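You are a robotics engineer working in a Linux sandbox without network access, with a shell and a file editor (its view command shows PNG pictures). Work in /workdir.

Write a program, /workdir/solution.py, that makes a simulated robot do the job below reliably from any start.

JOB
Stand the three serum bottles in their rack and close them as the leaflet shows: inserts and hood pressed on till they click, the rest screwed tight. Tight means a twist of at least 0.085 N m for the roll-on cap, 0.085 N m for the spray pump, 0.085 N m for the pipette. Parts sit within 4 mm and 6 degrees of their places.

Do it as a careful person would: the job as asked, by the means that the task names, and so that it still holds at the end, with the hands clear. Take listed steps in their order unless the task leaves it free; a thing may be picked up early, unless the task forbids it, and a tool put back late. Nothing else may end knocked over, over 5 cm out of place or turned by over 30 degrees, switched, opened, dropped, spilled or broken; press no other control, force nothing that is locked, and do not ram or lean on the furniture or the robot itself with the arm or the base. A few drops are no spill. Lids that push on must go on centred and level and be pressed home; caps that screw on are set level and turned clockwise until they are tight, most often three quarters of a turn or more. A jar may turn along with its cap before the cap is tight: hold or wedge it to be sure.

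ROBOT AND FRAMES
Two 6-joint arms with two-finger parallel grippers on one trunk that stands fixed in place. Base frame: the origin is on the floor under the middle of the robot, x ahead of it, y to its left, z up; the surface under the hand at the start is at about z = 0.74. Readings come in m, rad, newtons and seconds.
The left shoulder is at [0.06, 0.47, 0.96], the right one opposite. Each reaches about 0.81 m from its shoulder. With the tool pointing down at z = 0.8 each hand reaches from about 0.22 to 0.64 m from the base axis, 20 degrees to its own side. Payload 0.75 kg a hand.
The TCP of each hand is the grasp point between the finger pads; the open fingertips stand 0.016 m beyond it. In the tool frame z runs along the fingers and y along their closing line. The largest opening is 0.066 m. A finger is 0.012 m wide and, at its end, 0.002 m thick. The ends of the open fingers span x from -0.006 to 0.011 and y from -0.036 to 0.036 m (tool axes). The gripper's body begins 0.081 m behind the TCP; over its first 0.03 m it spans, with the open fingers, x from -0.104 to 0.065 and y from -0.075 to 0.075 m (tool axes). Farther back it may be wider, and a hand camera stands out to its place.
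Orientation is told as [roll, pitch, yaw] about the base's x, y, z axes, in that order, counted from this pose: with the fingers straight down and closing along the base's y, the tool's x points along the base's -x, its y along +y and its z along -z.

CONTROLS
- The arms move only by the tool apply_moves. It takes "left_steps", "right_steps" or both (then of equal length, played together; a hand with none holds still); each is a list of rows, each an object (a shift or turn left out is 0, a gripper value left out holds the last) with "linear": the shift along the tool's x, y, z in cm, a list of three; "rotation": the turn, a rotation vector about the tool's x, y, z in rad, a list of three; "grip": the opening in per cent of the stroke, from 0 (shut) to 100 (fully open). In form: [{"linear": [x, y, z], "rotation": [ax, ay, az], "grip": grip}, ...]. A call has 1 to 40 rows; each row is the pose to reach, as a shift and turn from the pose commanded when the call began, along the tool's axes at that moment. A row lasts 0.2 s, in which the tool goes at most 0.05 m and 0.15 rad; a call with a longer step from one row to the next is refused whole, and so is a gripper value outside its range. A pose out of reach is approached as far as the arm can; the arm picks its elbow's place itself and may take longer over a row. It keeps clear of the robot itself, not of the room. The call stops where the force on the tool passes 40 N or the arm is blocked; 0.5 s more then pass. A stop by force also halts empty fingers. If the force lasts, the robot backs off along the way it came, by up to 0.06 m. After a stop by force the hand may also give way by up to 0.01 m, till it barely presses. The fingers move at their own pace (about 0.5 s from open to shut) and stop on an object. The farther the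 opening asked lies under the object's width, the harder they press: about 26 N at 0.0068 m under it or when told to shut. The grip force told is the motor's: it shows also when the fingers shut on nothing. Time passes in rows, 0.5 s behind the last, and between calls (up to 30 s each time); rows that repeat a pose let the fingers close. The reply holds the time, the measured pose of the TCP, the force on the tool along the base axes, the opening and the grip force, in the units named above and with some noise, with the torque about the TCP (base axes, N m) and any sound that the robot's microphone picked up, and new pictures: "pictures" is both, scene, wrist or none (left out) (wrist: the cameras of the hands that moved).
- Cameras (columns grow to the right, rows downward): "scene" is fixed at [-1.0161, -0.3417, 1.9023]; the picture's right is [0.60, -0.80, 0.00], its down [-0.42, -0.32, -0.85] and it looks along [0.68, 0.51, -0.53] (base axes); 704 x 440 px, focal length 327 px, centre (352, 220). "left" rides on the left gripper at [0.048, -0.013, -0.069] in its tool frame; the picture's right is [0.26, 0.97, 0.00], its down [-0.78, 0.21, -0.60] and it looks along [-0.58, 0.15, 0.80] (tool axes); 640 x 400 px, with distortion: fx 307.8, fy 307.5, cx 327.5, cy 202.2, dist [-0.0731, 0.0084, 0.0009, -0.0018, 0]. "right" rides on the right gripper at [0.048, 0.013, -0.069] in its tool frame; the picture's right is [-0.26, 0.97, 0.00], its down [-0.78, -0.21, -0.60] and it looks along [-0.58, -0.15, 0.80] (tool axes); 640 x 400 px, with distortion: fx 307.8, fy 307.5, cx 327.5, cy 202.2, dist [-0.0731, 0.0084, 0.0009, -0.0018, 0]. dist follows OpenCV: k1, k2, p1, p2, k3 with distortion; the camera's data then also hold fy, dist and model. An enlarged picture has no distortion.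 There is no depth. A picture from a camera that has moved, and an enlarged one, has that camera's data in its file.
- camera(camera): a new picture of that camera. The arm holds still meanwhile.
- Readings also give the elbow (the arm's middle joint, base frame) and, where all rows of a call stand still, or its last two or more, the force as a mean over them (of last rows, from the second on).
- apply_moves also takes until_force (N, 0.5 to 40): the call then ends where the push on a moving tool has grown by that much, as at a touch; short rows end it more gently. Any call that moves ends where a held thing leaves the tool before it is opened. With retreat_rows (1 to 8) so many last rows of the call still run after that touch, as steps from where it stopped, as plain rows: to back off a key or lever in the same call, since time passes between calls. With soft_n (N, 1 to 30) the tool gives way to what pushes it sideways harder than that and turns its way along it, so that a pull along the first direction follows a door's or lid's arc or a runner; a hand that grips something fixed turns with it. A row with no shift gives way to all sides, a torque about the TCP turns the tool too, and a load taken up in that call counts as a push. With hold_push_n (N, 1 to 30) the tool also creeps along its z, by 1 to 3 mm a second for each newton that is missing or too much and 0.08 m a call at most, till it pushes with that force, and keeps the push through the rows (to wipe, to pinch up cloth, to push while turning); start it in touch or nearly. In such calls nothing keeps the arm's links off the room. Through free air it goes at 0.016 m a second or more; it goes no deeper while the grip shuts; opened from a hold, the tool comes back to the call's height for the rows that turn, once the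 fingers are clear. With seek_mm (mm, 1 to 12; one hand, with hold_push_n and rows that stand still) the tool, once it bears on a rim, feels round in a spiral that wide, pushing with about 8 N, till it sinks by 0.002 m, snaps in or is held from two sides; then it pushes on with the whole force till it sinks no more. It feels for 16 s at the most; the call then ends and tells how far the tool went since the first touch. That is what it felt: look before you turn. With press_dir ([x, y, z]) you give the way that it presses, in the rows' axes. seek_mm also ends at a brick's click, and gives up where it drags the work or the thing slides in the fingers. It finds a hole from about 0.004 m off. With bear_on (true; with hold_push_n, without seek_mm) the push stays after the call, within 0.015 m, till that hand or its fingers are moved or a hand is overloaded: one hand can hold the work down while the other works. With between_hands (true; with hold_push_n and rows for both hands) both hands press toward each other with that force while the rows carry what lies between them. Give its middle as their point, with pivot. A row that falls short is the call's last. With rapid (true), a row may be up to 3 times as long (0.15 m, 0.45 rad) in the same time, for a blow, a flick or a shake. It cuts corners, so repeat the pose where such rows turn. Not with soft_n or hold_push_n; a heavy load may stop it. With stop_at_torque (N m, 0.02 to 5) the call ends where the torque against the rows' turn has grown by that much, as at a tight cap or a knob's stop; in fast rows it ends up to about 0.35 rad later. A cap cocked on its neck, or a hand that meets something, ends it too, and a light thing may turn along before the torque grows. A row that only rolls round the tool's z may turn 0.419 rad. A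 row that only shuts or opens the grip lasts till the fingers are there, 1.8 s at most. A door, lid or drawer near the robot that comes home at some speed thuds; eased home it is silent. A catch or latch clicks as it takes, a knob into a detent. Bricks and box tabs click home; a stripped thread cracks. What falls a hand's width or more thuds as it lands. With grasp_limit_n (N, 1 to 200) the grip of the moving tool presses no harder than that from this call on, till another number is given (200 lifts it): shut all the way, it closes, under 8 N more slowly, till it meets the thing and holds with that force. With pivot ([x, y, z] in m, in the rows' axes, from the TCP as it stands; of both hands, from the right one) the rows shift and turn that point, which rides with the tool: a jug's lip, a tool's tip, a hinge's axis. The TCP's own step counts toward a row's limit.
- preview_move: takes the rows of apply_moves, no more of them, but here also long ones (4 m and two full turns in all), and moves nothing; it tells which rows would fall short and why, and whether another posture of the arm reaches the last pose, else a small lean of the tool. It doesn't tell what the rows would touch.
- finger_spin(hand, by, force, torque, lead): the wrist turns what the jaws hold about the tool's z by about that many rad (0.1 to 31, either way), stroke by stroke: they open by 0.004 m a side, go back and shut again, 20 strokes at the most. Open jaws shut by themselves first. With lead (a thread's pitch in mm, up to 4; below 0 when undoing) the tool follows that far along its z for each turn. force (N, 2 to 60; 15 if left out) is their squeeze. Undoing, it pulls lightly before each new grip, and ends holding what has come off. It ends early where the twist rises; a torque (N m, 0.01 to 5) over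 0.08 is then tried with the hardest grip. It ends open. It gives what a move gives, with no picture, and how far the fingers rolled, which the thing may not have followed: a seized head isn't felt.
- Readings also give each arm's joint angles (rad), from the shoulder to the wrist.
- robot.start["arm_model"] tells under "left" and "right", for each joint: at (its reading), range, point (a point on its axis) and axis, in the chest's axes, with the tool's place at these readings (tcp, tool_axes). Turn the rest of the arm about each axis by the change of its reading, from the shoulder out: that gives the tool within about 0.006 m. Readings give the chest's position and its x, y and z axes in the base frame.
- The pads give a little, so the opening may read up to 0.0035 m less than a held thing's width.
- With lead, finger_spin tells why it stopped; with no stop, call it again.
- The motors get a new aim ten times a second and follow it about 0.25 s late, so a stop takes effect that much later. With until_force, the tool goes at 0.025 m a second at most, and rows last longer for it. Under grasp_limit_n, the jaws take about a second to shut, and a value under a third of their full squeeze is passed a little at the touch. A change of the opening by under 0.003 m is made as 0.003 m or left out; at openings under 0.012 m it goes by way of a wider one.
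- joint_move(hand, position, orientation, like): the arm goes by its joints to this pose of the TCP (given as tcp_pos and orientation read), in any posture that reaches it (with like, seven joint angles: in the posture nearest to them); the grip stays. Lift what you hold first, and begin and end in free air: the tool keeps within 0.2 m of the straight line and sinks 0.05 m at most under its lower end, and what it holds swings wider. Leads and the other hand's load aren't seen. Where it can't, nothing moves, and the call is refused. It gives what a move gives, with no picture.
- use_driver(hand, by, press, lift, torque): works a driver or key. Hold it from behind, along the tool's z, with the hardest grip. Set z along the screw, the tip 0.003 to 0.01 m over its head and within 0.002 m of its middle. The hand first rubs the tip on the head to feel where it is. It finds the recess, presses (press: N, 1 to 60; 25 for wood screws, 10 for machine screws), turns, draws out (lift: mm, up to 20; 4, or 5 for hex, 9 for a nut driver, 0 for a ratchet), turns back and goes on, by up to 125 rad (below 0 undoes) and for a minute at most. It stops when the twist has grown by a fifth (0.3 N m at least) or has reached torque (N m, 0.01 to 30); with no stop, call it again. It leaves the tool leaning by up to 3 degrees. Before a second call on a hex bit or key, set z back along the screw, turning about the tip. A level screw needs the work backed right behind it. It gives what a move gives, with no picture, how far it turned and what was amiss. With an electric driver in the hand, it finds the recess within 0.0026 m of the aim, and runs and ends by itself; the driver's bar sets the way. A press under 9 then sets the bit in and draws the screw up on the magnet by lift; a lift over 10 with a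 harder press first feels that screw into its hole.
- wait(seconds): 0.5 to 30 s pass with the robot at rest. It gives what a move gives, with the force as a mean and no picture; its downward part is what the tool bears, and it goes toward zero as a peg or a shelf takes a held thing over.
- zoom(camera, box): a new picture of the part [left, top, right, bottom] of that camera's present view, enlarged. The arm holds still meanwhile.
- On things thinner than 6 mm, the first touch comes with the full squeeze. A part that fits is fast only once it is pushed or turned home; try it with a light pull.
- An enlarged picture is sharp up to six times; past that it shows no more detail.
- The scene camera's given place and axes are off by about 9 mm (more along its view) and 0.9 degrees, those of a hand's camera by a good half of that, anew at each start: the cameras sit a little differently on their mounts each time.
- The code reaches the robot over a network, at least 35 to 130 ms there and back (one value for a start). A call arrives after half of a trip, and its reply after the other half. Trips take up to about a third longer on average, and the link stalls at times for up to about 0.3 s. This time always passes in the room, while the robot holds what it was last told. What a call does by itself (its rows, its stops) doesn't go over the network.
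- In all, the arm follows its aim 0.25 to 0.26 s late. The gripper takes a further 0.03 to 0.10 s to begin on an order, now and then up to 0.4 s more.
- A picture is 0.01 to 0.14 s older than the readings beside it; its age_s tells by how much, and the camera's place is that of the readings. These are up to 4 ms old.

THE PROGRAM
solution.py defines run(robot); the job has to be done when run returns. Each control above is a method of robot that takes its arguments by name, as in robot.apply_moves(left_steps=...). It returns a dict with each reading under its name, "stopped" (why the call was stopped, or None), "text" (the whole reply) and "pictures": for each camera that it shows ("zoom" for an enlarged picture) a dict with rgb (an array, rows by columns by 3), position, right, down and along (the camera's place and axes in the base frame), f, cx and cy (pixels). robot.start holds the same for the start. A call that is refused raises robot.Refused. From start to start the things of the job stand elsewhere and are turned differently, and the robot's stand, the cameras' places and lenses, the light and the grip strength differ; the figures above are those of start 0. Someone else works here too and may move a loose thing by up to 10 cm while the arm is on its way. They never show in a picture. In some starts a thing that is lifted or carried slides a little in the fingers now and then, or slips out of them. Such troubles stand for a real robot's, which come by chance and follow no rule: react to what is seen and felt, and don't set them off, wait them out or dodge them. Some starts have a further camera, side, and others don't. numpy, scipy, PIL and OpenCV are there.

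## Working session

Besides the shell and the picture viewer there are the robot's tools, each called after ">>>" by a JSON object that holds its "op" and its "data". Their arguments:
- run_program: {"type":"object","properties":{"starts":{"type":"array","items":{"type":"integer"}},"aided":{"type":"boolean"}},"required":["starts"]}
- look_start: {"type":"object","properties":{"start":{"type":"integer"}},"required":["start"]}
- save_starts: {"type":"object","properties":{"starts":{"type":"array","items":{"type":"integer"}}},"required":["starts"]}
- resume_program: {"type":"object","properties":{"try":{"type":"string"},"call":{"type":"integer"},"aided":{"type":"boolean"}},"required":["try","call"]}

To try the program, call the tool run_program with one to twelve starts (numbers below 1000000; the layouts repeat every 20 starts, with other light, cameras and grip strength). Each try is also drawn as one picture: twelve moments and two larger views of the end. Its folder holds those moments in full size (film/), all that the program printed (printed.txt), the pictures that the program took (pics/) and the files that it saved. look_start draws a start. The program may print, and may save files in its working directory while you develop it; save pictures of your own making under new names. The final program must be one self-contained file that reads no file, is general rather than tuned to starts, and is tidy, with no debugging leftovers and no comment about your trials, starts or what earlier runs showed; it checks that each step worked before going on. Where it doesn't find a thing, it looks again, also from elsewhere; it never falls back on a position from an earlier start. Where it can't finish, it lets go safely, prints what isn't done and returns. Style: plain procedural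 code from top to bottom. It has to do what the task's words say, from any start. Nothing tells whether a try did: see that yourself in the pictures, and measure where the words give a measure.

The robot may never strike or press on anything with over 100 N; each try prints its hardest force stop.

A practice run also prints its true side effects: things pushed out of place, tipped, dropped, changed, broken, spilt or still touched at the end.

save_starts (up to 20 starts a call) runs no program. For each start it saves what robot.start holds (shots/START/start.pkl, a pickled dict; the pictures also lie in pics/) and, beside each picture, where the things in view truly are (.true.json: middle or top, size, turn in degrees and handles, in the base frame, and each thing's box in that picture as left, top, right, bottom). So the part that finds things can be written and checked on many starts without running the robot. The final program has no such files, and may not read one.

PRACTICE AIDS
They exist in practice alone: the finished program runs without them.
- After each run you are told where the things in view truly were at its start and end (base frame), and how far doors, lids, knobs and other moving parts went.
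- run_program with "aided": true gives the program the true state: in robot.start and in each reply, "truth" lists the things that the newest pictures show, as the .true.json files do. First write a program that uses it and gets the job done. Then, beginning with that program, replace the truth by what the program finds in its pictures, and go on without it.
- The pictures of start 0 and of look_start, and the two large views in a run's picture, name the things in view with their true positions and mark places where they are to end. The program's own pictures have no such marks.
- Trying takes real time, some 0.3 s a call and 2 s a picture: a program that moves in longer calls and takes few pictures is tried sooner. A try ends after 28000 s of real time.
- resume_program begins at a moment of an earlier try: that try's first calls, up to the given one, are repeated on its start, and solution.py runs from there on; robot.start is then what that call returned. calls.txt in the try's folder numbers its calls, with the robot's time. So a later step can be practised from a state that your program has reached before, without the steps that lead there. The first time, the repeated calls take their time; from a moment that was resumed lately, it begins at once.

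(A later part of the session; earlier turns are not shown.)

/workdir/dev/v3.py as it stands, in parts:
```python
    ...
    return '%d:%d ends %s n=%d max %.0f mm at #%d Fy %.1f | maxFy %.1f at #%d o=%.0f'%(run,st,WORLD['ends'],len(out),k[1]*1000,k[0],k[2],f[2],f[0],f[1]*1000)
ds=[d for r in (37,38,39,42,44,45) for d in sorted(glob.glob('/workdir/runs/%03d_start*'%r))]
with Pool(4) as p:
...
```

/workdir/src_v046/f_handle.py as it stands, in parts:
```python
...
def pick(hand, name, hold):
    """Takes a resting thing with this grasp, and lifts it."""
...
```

View /tmp/a.png

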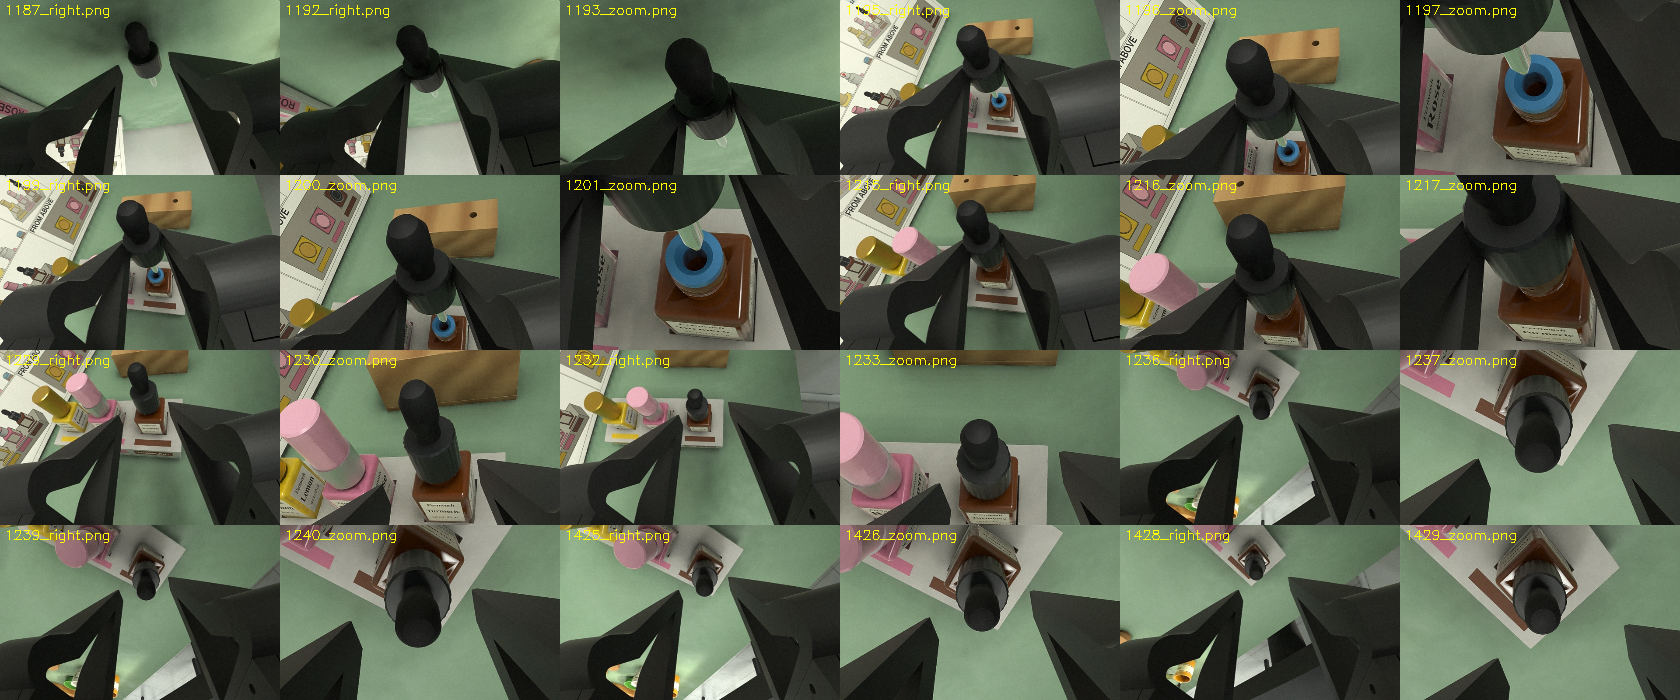

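```bash
cd /workdir; cat > dev/hidden.py <<'E'
# last close-ups of the roller and the wiper before they are covered
import glob,cv2,os,sys,numpy as np
num=lambda p:int(os.path.basename(p).split('_')[0])
R,W=[],[]
for d in sorted(glob.glob('/workdir/runs/%03d_start*'%int(sys.argv[1]))):
    Z=sorted(glob.glob(d+'/pics/*zoom.png'),key=num); n=[num(p) for p in Z]
    gaps=[k for k in range(len(n)-1) if n[k+1]-n[k]>90 and n[k]>300]
    def tile(k):
        im=cv2.imread(Z[k]); h,w=im.shape[:2]; im=cv2.resize(im[:,(w-h)//2:(w+h)//2],(270,270))
        cv2.putText(im,'%s #%d'%(d[-3:],n[k]),(4,14),0,0.5,(0,255,255),1); return im
    def second_of_pair(before):   # zooms that follow another zoom at once show the bottle under the held part
        ks=[k for k in range(1,before) if n[k]-n[k-1]==1]; last=ks[-1]
        ks=[k for k in ks if n[last]-n[k]<45]; return ks[0]
    R.append(tile(second_of_pair(gaps[0]))); W.append(tile(second_of_pair(gaps[-1])))
T=R+W
while len(T)%6: T.append(np.zeros_like(T[0]))
cv2.imwrite('/tmp/a.png',np.vstack([np.hstack(T[i:i+6]) for i in range(0,len(T),6)]))
E
python3 dev/hidden.py 46
```

```text
Traceback (most recent call last):
  File "/workdir/dev/hidden.py", line 14, in <module>
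    R.append(tile(second_of_pair(gaps[0]))); W.append(tile(second_of_pair(gaps[-1])))
                                 ~~~~^^^
IndexError: list index out of range
```

View /tmp/a.png

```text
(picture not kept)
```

```bash
cd /workdir; a=$(grep -n "^def set_fingers" solution.py | cut -d: -f1); b=$(grep -n "what is in the way" solution.py | cut -d: -f1); sed -n "$((a+2)),$((b-1))p" solution.py
```

```text
# ------------------------------------------------------------------ shapes

def loft(rings, bore=(), creases=(), glass=0, stretch=0):
    """A solid given by rings (height, half width[, corner radius]) in mm, from the bottom up.

    bore lists further circles (height, radius, facing) that show from above or below, and creases
    the rings whose whole edge shows. Up to the height glass it is clear; stretch lengthens it along x.
    """
    rings = np.array([(r[0], r[1], r[-1]) for r in rings], float) * MM
    around = (np.arange(48) + 0.5) * 2 * np.pi / 48
    spokes = np.c_[np.cos(around), np.sin(around)]
    mesh = np.array([np.c_[spokes * corner + np.sign(spokes) * (half - corner + np.array([stretch * MM, 0])),
                           np.full(48, z)] for z, half, corner in rings])
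    after = np.roll(mesh, -1, axis=1)
    normals = unit(np.cross(after[1:] - mesh[:-1], mesh[1:] - after[:-1]))
    return dict(rings=rings, mesh=mesh, normals=normals, creases=creases, glass=glass * MM, stretch=stretch * MM,
                height=rings[-1, 0], radius=rings[:, 1].max(), middle=UP * (rings[-1, 0] + glass * MM) / 2,
                bore=np.array(bore, float).reshape(-1, 3) * [MM, MM, 1])


def depth_in(shape, points):
    """How far these points, given in the shape's frame, lie inside it."""
    z, half, corner = shape['rings'].T
    z = z + np.arange(len(z)) * 1e-9
    half, corner = np.interp(points[..., 2], z, half), np.interp(points[..., 2], z, corner)
    a, b = np.abs(points[..., 0]) - half - shape['stretch'] + corner, np.abs(points[..., 1]) - half + corner
    sideways = corner - np.hypot(np.maximum(a, 0), np.maximum(b, 0)) - np.minimum(np.maximum(a, b), 0)
    return np.minimum(sideways, np.minimum(points[..., 2] - z[0], z[-1] - points[..., 2]))


def hidden_by(shape, eye, points):
    """Which points the shape hides from the eye; all in the shape's frame."""
    along = np.r_[0.4, 0.8, 1.4, 2.2, np.arange(3, 30, 1.5), np.arange(30, 110, 3)] * MM
    rays = points[:, None] + unit(eye - points)[:, None] * along[:, None]
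    return (depth_in(shape, rays) > 0.15 * MM).any(axis=1)


def shape_edges(shape, eye):
    """Points on the edges that show from the eye, and the edges' directions there."""
    mesh = shape['mesh']
    after = np.roll(mesh, -1, axis=1)
    facing = np.sum(shape['normals'] * (eye - mesh[:-1]), axis=2) > 0
    before = np.roll(facing, 1, axis=1)
    upright = facing != before
    starts, ends = [mesh[:-1][upright]], [mesh[1:][upright]]
    below = np.vstack([np.full(mesh.shape[1], eye[2] < 0), facing])
    above = np.vstack([facing, np.full(mesh.shape[1], eye[2] > shape['height'])])
    level = (above != below) | np.isin(np.arange(len(mesh)), shape['creases'])[:, None] & above
    starts.append(mesh[level])
    ends.append(after[level])
    around = np.linspace(0, 2 * np.pi, 49)
    for z, radius, way in shape['bore']:
        if way * unit(eye - z * UP)[2] > 0.25:
            circle = np.c_[radius * np.cos(around), radius * np.sin(around), np.full(49, z)]
            starts.append(circle[:-1])
            ends.append(circle[1:])
    starts, ends = np.vstack(starts), np.vstack(ends)
    counts = np.diff(np.floor(np.cumsum(np.linalg.norm(ends - starts, axis=1)) / (1.1 * MM)).astype(int), prepend=0)
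    index = np.repeat(np.arange(len(starts)), counts)
    share = (np.arange(len(index)) - np.repeat(np.cumsum(counts) - counts, counts) + 0.5) / counts[index]
    points = starts[index] + (ends - starts)[index] * share[:, None]
    seen = ~hidden_by(shape, eye, points) & (points[:, 2] >= shape['glass'])
    return points[seen], unit(ends - starts)[index][seen]


def rectangle(x, y, length, width, spacing):
    corners = np.array([[-1, -1], [1, -1], [1, 1], [-1, 1], [-1, -1]]) * [length / 2, width / 2] + [x, y]
    rows = []
    for a, b in zip(corners, corners[1:]):
        for u in np.linspace(0.12, 0.88, max(2, int(np.linalg.norm(b - a) / spacing))):
            rows.append([*(a + (b - a) * u), RACK_HEIGHT, *unit(b - a), 0])
    return np.array(rows)


RACK_LENGTH, RACK_WIDTH, RACK_HEIGHT = 0.19, 0.076, 0.034
POCKET_WIDTH, POCKET_FLOOR, STRIPE_Y = 0.0332, 0.012, -0.029
POCKET_X = {'lemon': -0.06, 'rose': 0.0, 'turmeric': 0.06}
RACK_EDGES = np.vstack([rectangle(0, 0, RACK_LENGTH, RACK_WIDTH, 0.004)]
                       + [rectangle(x, 0, POCKET_WIDTH, POCKET_WIDTH, 0.003) for x in POCKET_X.values()]
                       + [rectangle(x, STRIPE_Y, 0.046, 0.008, 0.004) for x in POCKET_X.values()])

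BOTTLE = loft([(0, 14.2, 1.8), (0.6, 15.4, 3), (2.2, 16, 3.6), (52.8, 16, 3.6), (54.05, 15.67, 3.27),
               (54.97, 14.75, 2.35), (55.3, 13.5, 1.1), (55.3, 9.12), (71.4, 9.12), (72, 8.5)], bore=[(72, 6.2, 1)])
SHAPES = {
    'rack': loft([(0, 38, 0), (34, 38, 0)], stretch=57),
    'lemon': BOTTLE, 'rose': BOTTLE, 'turmeric': BOTTLE,
    'neck': loft([(0, 21), (55.3, 21), (55.3, 9.12), (71.4, 9.12), (72, 8.5)], bore=[(72, 6.2, 1)], glass=56),
    'roller': loft([(0, 5.3), (0.8, 5.95), (8, 5.95), (8, 8.65), (16, 8.65), (19, 6.3), (19, 4.6), (21, 3.6),
                    (22.4, 2.1), (23, 0.3)], creases=(3,)),
    'wiper': loft([(0, 5.3), (0.8, 5.95), (9, 5.95), (9, 8.85), (13, 8.85)], bore=[(13, 6, 1), (0, 3.8, -1)],
                  creases=(4,)),
    'cap': loft([(0, 12.5), (33, 12.5), (34, 11.5)], bore=[(0, 10.2, -1)]),
    'pump': loft([(0, 1.8), (45.5, 1.8), (45.5, 12.55), (63.3, 12.55), (63.9, 12), (63.9, 9.1), (70.7, 9.1),
                  (70.7, 6.9), (84.7, 6.9), (85.5, 6.1)], creases=(2,)),
    'hood': loft([(0, 11.6), (25.3, 11.6), (26.3, 10.6)], bore=[(0, 9.4, -1)], creases=(2,)),
    'pipette': loft([(0, 1.3), (8, 2.8), (46.7, 2.8), (46.7, 12.45), (67.7, 12.45), (68.4, 11.8), (68.4, 5.9),
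                     (74.4, 5.9), (78.8, 7.3), (88.6, 7.3), (92.4, 5), (94.1, 1.5)], glass=46.6),
}
BOTTLES = ('lemon', 'rose', 'turmeric')


# ---------------------------------------------------------------- pictures

def develop(hand, raw):
    """A smoothed picture without distortion, with what is needed to measure in it."""
    lens = np.array([[raw['f'], 0, raw['cx']], [0, raw.get('fy', raw['f']), raw['cy']], [0, 0, 1.0]])
    image = np.ascontiguousarray(raw['rgb']).astype(np.uint16) * 16
    if raw.get('dist') is not None:
        image = cv2.undistort(image, lens, np.array(raw['dist'], float))
    return dict(hand=hand, image=cv2.GaussianBlur(image, (0, 0), 0.8), lens=lens, q=ARM[hand]['q'].copy(),
                width=ARM[hand]['width'])


def project(picture, points):
    """Pixels of points that are given in the camera's frame."""
    lens = picture['lens']
    return points[..., :2] / np.maximum(points[..., 2:], 1e-3) * lens[[0, 1], [0, 1]] + lens[:2, 2]


def sample(image, pixels, outside=0):
    """The image's values at an array (a, b, 2) of pixels."""
    pixels = pixels.astype(np.float32)
    return cv2.remap(image, pixels[..., 0], pixels[..., 1], cv2.INTER_LINEAR,
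                     borderMode=cv2.BORDER_CONSTANT, borderValue=(outside,) * 4)


def edge_normals(picture, points, runs):
    pixels = project(picture, points)
    along = unit(project(picture, points + runs * 1e-4) - pixels)
    return pixels, np.c_[-along[:, 1], along[:, 0]]


def edges_along(picture, pixels, normals, reach):
    """Steps along the normals, and at each the strength of an edge there and its exact place."""
    steps = np.arange(-np.ceil(reach) - 1.5, np.ceil(reach) + 1.6, 0.5)
    along = np.c_[-normals[:, 1], normals[:, 0]]
    profiles = sum(sample(picture['image'], (pixels + k * along)[:, None] + steps[:, None] * normals[:, None])
                   for k in (-1.5, 0, 1.5)) / 48
    slope = np.linalg.norm(profiles[:, 4:] - profiles[:, :-4], axis=2)
    change = np.log(profiles[:, 4:] + 12) - np.log(profiles[:, :-4] + 12)
    light = change.mean(axis=2)
    strengths = np.hypot(light, 2 * np.linalg.norm(change - light[..., None], axis=2))[:, 1:-1] / 2
    a, b, c = slope[:, :-2], slope[:, 1:-1], slope[:, 2:]
    places = steps[3:-3] + np.clip(0.25 * (a - c) / np.minimum(a - 2 * b + c, -1e-6), -0.5, 0.5)
    return steps[3:-3], strengths * (b >= a) * (b >= c), places


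def nearest_edges(steps, strengths, places):
    """How far along each normal the nearest clear edge lies, and how strong it is."""
    best = (np.minimum(strengths, 0.25) * np.exp(-(steps / steps[-1]) ** 2)).argmax(axis=1)
    return places[np.arange(len(best)), best], strengths[np.arange(len(best)), best]


def pixel_rates(picture, points, normals):
    """How fast each edge moves along its normal as its point moves in the camera's frame."""
    across = normals * picture['lens'][[0, 1], [0, 1]] / points[:, 2:]
    return np.c_[across, -np.sum(across * points[:, :2], axis=1) / points[:, 2]]


# Sections of a finger: z, lowest x, highest x and thickness, in the tool frame.
FINGER = np.array([(-81, -20, 20, 22), (-60, -29, 28, 22), (-45, -24, 29, 22), (-35, -20.5, 20, 21),
                   (-12, -12, 14.2, 14.7), (16, -2.2, 8.6, 2.3)]) * MM
FINGER_LINES = np.array([[(-2.14, 0.09, 14), (-16.28, 4.06, -25)], [(0.5, -0.04, 16), (7.5, -0.04, 15.94)],
                         [(8.71, 2.82, 14), (13.94, 14.15, -12)]]) * MM


def finger_corners(width, side):
    return np.array([[(x, side * (width / 2 + y), z) for x in (low, high) for y in (0, thick)]
                     for z, low, high, thick in FINGER])


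def finger_mask(picture):
    """Per pixel: 0 clear of the fingers, 1 near their outline, 2 well inside it."""
    arm = ARM[picture['hand']]
    if picture.get('finger_margin') != arm['finger_margin']:
        mask = np.zeros(picture['image'].shape[:2], np.uint8)
        for side in (-1, 1):
            pixels = project(picture, carry(inverse(arm['mount']), finger_corners(picture['width'], side)[1:]))
            for pair in zip(pixels, pixels[1:]):
                cv2.fillConvexPoly(mask, cv2.convexHull(np.clip(np.vstack(pair), -2e4, 2e4).astype(np.int32)), 1)
        margin = arm['finger_margin'] * picture['lens'][0, 0]
        outside, inside = (cv2.distanceTransform(m, cv2.DIST_L2, 3) for m in (1 - mask, mask))
        picture['fingers'] = (outside < margin).astype(np.uint8) + (inside > margin)
        picture['finger_margin'] = arm['finger_margin']
    return picture['fingers']


def behind_finger(picture, points):
    """Which points, given in the camera's frame, a finger hides."""
    shares = np.linspace(0.02, 0.105, 44)[:, None] / np.linalg.norm(points, axis=1)
    rays = carry(ARM[picture['hand']]['mount'], points * np.minimum(shares, 1)[..., None])
    low, high, thick = (np.interp(rays[..., 2], FINGER[:, 0], FINGER[:, k]) for k in (1, 2, 3))
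    across = np.abs(rays[..., 1]) - picture['width'] / 2
    return ((rays[..., 2] < FINGER[-1, 0]) & (rays[..., 0] > low) & (rays[..., 0] < high)
            & (across > 0.8 * MM) & (across < thick)).any(axis=0)


def in_view(picture, points, pixels):
    """Which points, given in the camera's frame, show clear of the fingers and the border."""
    height, width = picture['image'].shape[:2]
    inside = (points[:, 2] > 0.02) & (pixels > 6).all(axis=1) & (pixels < (width - 7, height - 7)).all(axis=1)
    cover = value_at(finger_mask(picture), pixels)
    near = (np.linalg.norm(points, axis=1) < 0.105) & (cover == 2)
    if near.any():
        near[near] = ~behind_finger(picture, points[near])
    return inside & ((cover == 0) | near)


def value_at(image, pixels):
    index = np.clip(pixels + 0.5, 0, np.array(image.shape[1::-1]) - 1).astype(int)
    return image[index[..., 1], index[..., 0]]


def finger_edges(width):
    shares = np.linspace(0, 1, 14)[:, None]
    points, runs = [], []
    for side in (-1, 1):
        for a, b in FINGER_LINES:
            points.append((a + (b - a) * shares + [0, width / 2, 0]) * [1, side, 1])
            runs.append(np.tile(unit(b - a) * [1, side, 1], (len(shares), 1)))
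    return np.vstack(points), np.vstack(runs)


# ----------------------------------------------------------------- colours

TABLE, PALE, BLACK, YELLOW, PINK, BROWN, BLUE, OTHER, UNSEEN = range(9)
# log(red / green) and log(blue / green), counted from the table's own colour
HUES = [(TABLE, 0.02, 0.01), (TABLE, -0.05, -0.04), (PALE, 0.18, 0.15), (PALE, 0.2, 0.04), (PALE, 0.08, 0.22),
        (YELLOW, 0.24, -0.36), (YELLOW, 0.3, -0.65), (YELLOW, 0.4, -1.1), (PINK, 0.4, 0.22), (PINK, 0.7, 0.3),
        (BROWN, 0.38, -0.1), (BROWN, 0.62, -0.28), (BLUE, -0.2, 0.36), (BLUE, -0.6, 0.6), (OTHER, -0.26, -0.42),
        (OTHER, 0.05, -0.3)]


def tints(picture):
    logs = np.log(picture['image'] / np.float32(16) + 6)
    return np.dstack([logs[..., 0] - logs[..., 1], logs[..., 2] - logs[..., 1], logs[..., 1]])


def learn_table_colour(hand, pictures):
    """Takes the commonest colour below the hand for the table's."""
    xs, ys = np.meshgrid(np.arange(0.3, 0.58, 0.004), np.arange(-0.5, 0.2, 0.004))
    places = np.c_[xs.ravel(), ys.ravel(), np.full(xs.size, WORLD['table'])]
    found = []
    for picture in pictures:
        points = carry(inverse(camera_of(picture)), places)
        pixels = project(picture, points)
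        found.append(value_at(tints(picture), pixels)[in_view(picture, points, pixels)])
    found = np.vstack(found)
    colour = np.median(found, axis=0)
    for _ in range(5):
        distance = np.linalg.norm((found - colour) * [1, 1, 0.2], axis=1)
        colour = np.median(found[distance <= np.percentile(distance, 50)], axis=0)
    ARM[hand]['table_colour'] = colour.astype(np.float32)


def colours(picture):
    """The colour class of each pixel."""
    if 'colours' not in picture:
        tint = tints(picture) - ARM[picture['hand']]['table_colour']
        some = tint[::6, ::6][(finger_mask(picture)[::6, ::6] == 0) & (tint[::6, ::6, 2] > -0.8)]
        cast = np.zeros(3, np.float32)
        for radius in (0.13, 0.1, 0.07, 0.05):
            alike = some[np.linalg.norm((some - cast)[:, :2], axis=1) < radius]
            cast = np.median(alike, axis=0) if len(alike) > 200 else cast
        tint -= cast
        distances = [(tint[..., 0] - u) ** 2 + (tint[..., 1] - v) ** 2 for _, u, v in HUES]
        labels = np.array([hue[0] for hue in HUES], np.uint8)[np.argmin(distances, axis=0)]
        labels[(tint[..., 2] < -0.85) & (labels == PALE) | (tint[..., 2] < -1.3) & (labels == TABLE)] = BLACK
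        picture['colours'] = labels
    labels = picture['colours'].copy()
    labels[finger_mask(picture) > 0] = UNSEEN
    return labels


def camera_of(picture):
    return true_camera(picture['hand'], picture['q'])


def from_above(picture, image, corner, step, size, outside):
    """The image as it falls on a level plane: rows run along y and columns along x from a corner."""
    to_camera = inverse(camera_of(picture))
    mapping = picture['lens'] @ np.c_[to_camera[:3, :2] * step, carry(to_camera, corner)]
    view = cv2.warpPerspective(image, mapping, size, flags=cv2.INTER_NEAREST | cv2.WARP_INVERSE_MAP,
                               borderValue=outside)
    depth = mapping[2, 0] * np.arange(size[0]) + mapping[2, 1] * np.arange(size[1])[:, None] + mapping[2, 2]
    view[depth < 0.02] = outside
    return view


# ------------------------------------------------------------ fitting models

def compare_edges(picture, camera, pose, points, runs, reach, screens):
    """Compares a model's edges with a picture; screens are the (shape, pose) of things in the way.

    Gives the points that show, how their pixels move as they move, and the edges found near them.
    """
    to_camera = inverse(camera) @ pose
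    seen = carry(to_camera, points)
    pixels, normals = edge_normals(picture, seen, runs @ to_camera[:3, :3].T)
    shows = in_view(picture, seen, pixels) if len(points) else np.zeros(0, bool)
    for shape, place in screens:
        if shows.any():
            back = inverse(place)
            shows[shows] = ~screened(shape, carry(back, camera[:3, 3]), carry(back @ pose, points[shows]))
    if shows.sum() < 5:
        return None
    rates = pixel_rates(picture, seen[shows], normals[shows]) @ to_camera[:3, :3]
    return points[shows], rates, edges_along(picture, pixels[shows], normals[shows], reach)


def screened(shape, eye, points):
    """Which points a shape that stands apart hides from the eye; all in the shape's frame."""
    middle = UP * shape['height'] / 2
    radius = np.linalg.norm([shape['radius'] + shape['stretch'], shape['radius'], middle[2]])
    ways, lengths = unit(points - eye), np.linalg.norm(points - eye, axis=1)
    along = ways @ (middle - eye)
    hit = np.linalg.norm(eye + ways * along[:, None] - middle, axis=1) < radius
    along = np.minimum(along[hit, None] + np.arange(-radius, radius, 3 * MM), lengths[hit, None] - 2 * MM)
    hit[hit] = (depth_in(shape, eye + ways[hit, None] * along[..., None]) > -0.7 * MM).any(axis=1)
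    return hit


def boldest_step(sightings, doubts, state):
    """The step, out of many tried, that lays the model on the strongest edges."""
    rates, merits = [], []
    for rate, (steps, strengths, _), _ in sightings:
        merit = ndimage.maximum_filter1d(np.minimum(strengths, 0.12), 1 + 2 * (len(steps) // 24), axis=1)
        merit = cv2.resize(ndimage.gaussian_filter1d(merit, len(steps) / 30, axis=1), (41, len(merit)))
        merits.append(np.pad(merit - merit.mean(axis=1, keepdims=True), ((0, 0), (1, 1)))[::2])
        rates.append(rate[::2, :6] / steps[-1] * 20)
    rates, merits = np.vstack(rates), np.vstack(merits)
    size = np.minimum(doubts[:6], 12 / (np.sqrt(np.mean(rates ** 2, axis=0)) + 1e-9))
    best = np.zeros(6)
    for share in (1, 0.4, 0.15):
        trials = best + np.r_[np.zeros((1, 6)), WORLD['chance'].normal(size=(500, 6))] * size * share
        scores = merits[np.arange(len(merits)), np.clip(trials @ rates.T + 21.5, 0, 42).astype(int)].mean(axis=1)
        best = trials[np.argmax(scores - 0.0005 * np.sum(((state[:6] + trials) / doubts[:6]) ** 2, axis=1))]
    return np.r_[best, np.zeros(len(state) - 6)]


def closest_step(sightings, doubts, state):
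    """The step that lays the model on its nearest edges."""
    rates, misses, weights = [], [], []
    for rate, edges, scale in sightings:
        miss, strength = nearest_edges(*edges)
        noise = max(0.35 * edges[0][-1] - 0.2, 0.15 * MM * scale)
        rates.append(rate / noise)
        misses.append(miss / noise)
        weights.append(np.clip((strength - 0.012) / 0.05, 0, 1) * min(0.5, 60 / len(miss)))
    rates, misses, weights = np.vstack(rates), np.concatenate(misses), np.concatenate(weights)
    step = np.zeros(len(state))
    for _ in range(6):
        trust = weights / (1 + ((misses - rates @ step) / 2) ** 2) ** 2
        step = np.linalg.solve(rates.T @ (rates * trust[:, None]) + np.diag(doubts ** -2),
                               rates.T @ (trust * misses) - state / doubts ** 2)
    return step


def fit_pose(views, edges_of, pose, spread, centre, bold=(), close=(2, 1.4, 1, 0.7, 0.6), slack=0.5, screens=()):
    """Fits a model's pose to the edges in these (picture, camera pose) views.

    spread tells how far the pose may be off along and about its own axes through centre. bold and
    close tell how far the edges are sought in each round, and slack how far a camera may be off (mm).
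    Gives the pose and the share of its edges that were met.
    """
    doubts = np.r_[spread, np.full(3 * len(views), slack * MM)] + 1e-7
    state = np.zeros(len(doubts))
    for reach, stepper in [(r, boldest_step) for r in bold] + [(r, closest_step) for r in close]:
        sightings = []
        for k, (picture, camera) in enumerate(views):
            own = slice(6 + 3 * k, 9 + 3 * k)
            camera = shifted(camera, -pose[:3, :3] @ state[own])
            eye = carry(inverse(pose), camera[:3, 3])
            scale = picture['lens'][0, 0] / np.linalg.norm(eye - centre)
            found = compare_edges(picture, camera, pose, *edges_of(eye), np.clip(reach * MM * scale, 2, 60), screens)
            if found:
                points, rate, edges = found
                rates = np.zeros((len(points), len(state)))
                rates[:, :3], rates[:, 3:6], rates[:, own] = rate, np.cross(points - centre, rate), rate
                sightings.append((rates, edges, scale))
        if not sightings:
            return pose, 0.0
        step = stepper(sightings, doubts, state)
        state += step
        pose = pose @ frame(rot(step[3:6]), step[:3] + centre - rot(step[3:6]) @ centre)
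    met = [(strength > 0.025) & (np.abs(miss) < max(0.8, 0.45 * MM * scale))
           for _, edges, scale in sightings for miss, strength in [nearest_edges(*edges)]]
    return pose, sum(m.sum() for m in met) / max(sum(len(m) for m in met), 30)


def rack_edges(eye):
    return RACK_EDGES[:, :3], RACK_EDGES[:, 3:]


def rack_pattern(turn, step):
    """Weights for the pale plate and its three stripes, as seen from above."""
    span = np.arange(-0.12, 0.1201, step)
    xs, ys = np.meshgrid(span, span)
    x, y = xs * np.cos(turn) + ys * np.sin(turn), ys * np.cos(turn) - xs * np.sin(turn)
    beyond = np.maximum(np.abs(x) - RACK_LENGTH / 2, np.abs(y) - RACK_WIDTH / 2)
    stripes = [(np.abs(x - at) < 0.021) & (np.abs(y - STRIPE_Y) < 0.005) for at in POCKET_X.values()]
    pockets = np.any([(np.abs(x - at) < 0.016) & (np.abs(y) < 0.016) for at in POCKET_X.values()], axis=0)
    plate, rim = (beyond < 0) & ~np.any(stripes, axis=0) & ~pockets, (beyond > 0.003) & (beyond < 0.018)
    return [(plate / plate.sum() - 0.8 * rim / rim.sum()).astype(np.float32)] + [
        (0.3 * stripe / stripe.sum()).astype(np.float32) for stripe in stripes]


def spot_rack(picture, near=None):
    """The rack's pose as this one picture shows it, and the share of its edges that were met."""
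    step, top = 0.003, WORLD['table'] + RACK_HEIGHT
    if near is None:
        corner, size, turns = np.array([0.15, -0.65, top]), (220, 330), np.radians(np.arange(0, 360, 6))
    else:
        corner, size = np.array([near[0, 3] - 0.2, near[1, 3] - 0.2, top]), (134, 134)
        turns = heading(near[:3, 0]) + np.radians(np.arange(-15, 16, 3))
    view = from_above(picture, colours(picture), corner, step, size, UNSEEN)
    layers = [(view == colour).astype(np.float32) for colour in (PALE, YELLOW, PINK, BROWN)]
    best = (0, None)
    for turn in turns:
        score = sum(cv2.filter2D(layer, -1, weights, borderType=cv2.BORDER_CONSTANT)
                    for layer, weights in zip(layers, rack_pattern(turn, step)))
        row, column = np.unravel_index(score.argmax(), score.shape)
        if score[row, column] > best[0]:
            best = score[row, column], frame(rot_z(turn), corner + [column * step, row * step, -RACK_HEIGHT])
    if best[0] < 0.5:
        return None, 0
    return fit_pose([(picture, camera_of(picture))], rack_edges, best[1], [0.02, 0.02, 0.03, 0.15, 0.15, 0.1],
                    UP * RACK_HEIGHT, close=(8, 6, 5, 4, 3, 2, 1.5, 1, 1), slack=0)
```

```bash
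cd /workdir; sed -i 's/    gaps=\[k for k in range(len(n)-1) if n\[k+1\]-n\[k\]>90 and n\[k\]>300\]/    gaps=sorted(sorted((k for k in range(len(n)-1) if n[k]>300),key=lambda k:n[k]-n[k+1])[:3])/' dev/hidden.py; rm /tmp/a.png; python3 dev/hidden.py 46
```

```text
(no output)
```

View /tmp/a.png

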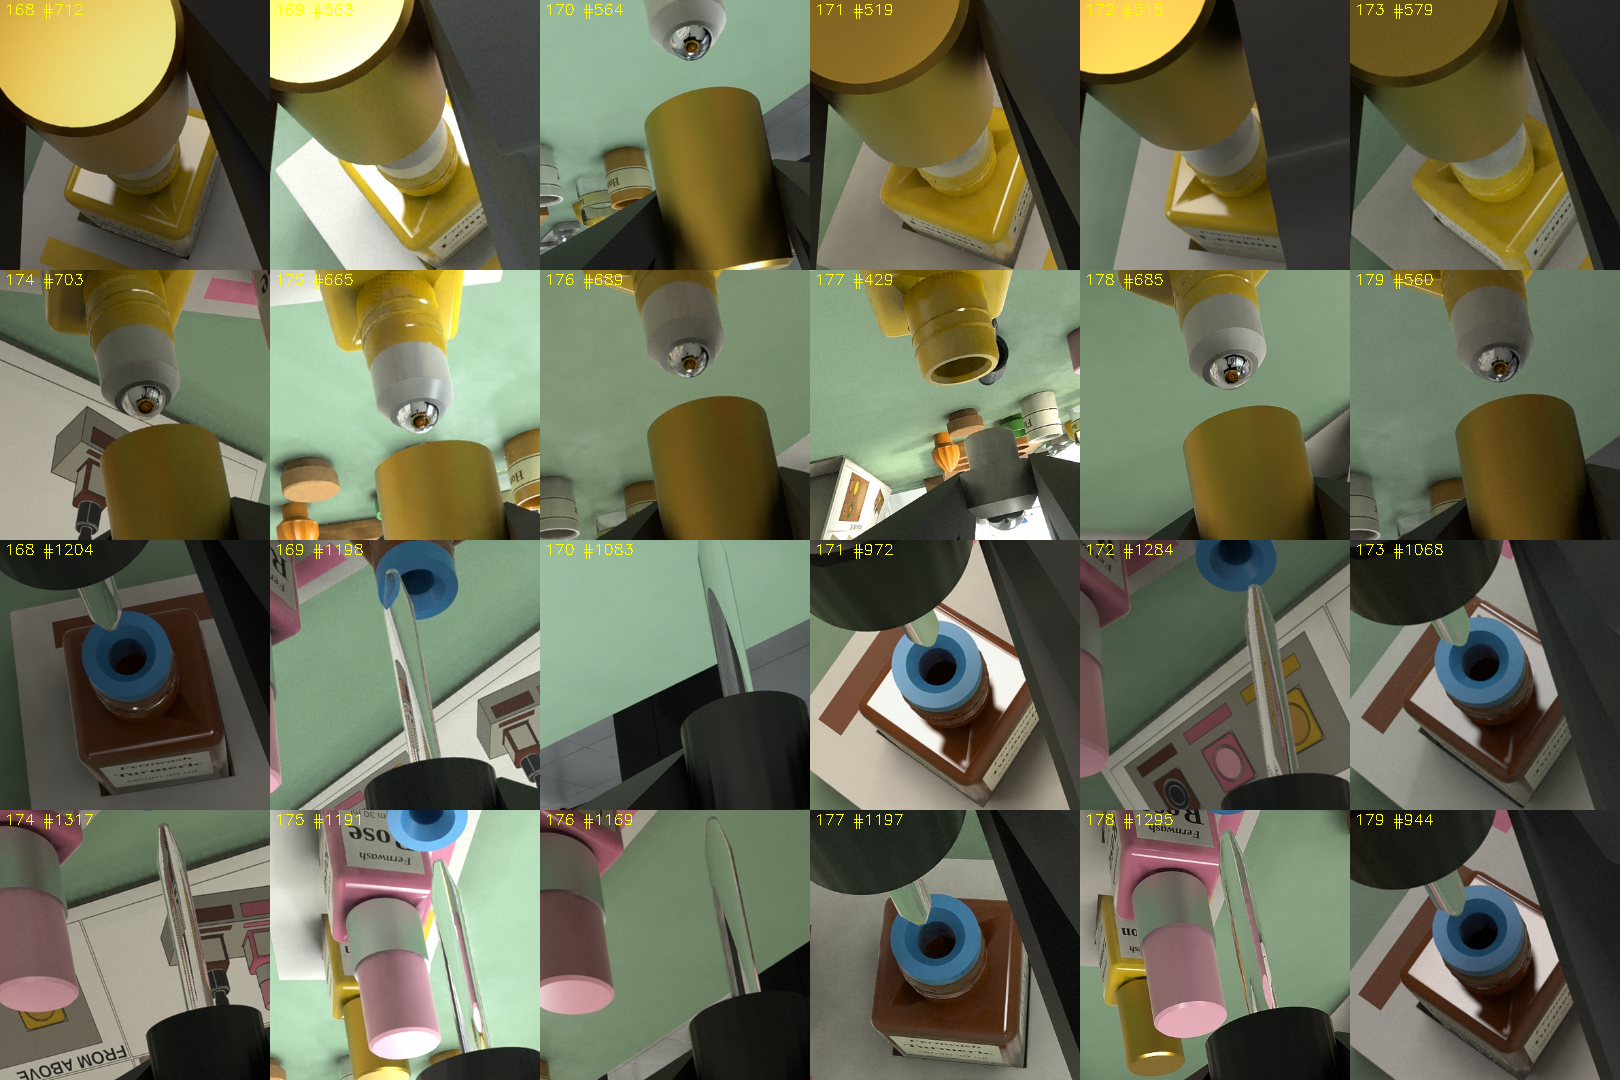

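```bash
cd /workdir; python3 - <<'E'
import glob,cv2,os,numpy as np
num=lambda p:int(os.path.basename(p).split('_')[0])
rows=[]
def row(st,pick):
    Z=sorted(glob.glob('runs/046_start%d/pics/*zoom.png'%st),key=num); n=[num(p) for p in Z]; T=[]
    for k in pick(n):
        im=cv2.imread(Z[k]); h,w=im.shape[:2]; im=cv2.resize(im[:,(w-h)//2:(w+h)//2],(200,200))
        cv2.putText(im,'%d #%d'%(st,n[k]),(4,14),0,0.5,(0,255,255),1); T.append(im)
    while len(T)<8: T.append(np.zeros_like(T[0]))
    rows.append(np.hstack(T[:8]))
def blue(st):
    Z=sorted(glob.glob('runs/046_start%d/pics/*zoom.png'%st),key=num); out=[]
    for k,p in enumerate(Z):
        im=cv2.imread(p).astype(int)[::4,::4]
        if np.mean((im[...,0]>1.5*im[...,2]+10)&(im[...,0]>im[...,1]+8))>0.01: out.append(k)
    return out[-8:]
def after(n,a): return [k for k in range(len(n)) if n[k]>=a]
row(168,lambda n:[k for k in after(n,430) if n[k]<620][::3][:8])
row(177,lambda n:after(n,440)[:8])
for st in (170,176,178): row(st,lambda n:blue(st))
cv2.imwrite('/tmp/a.png',np.vstack(rows))
E
```

```text
(no output)
```

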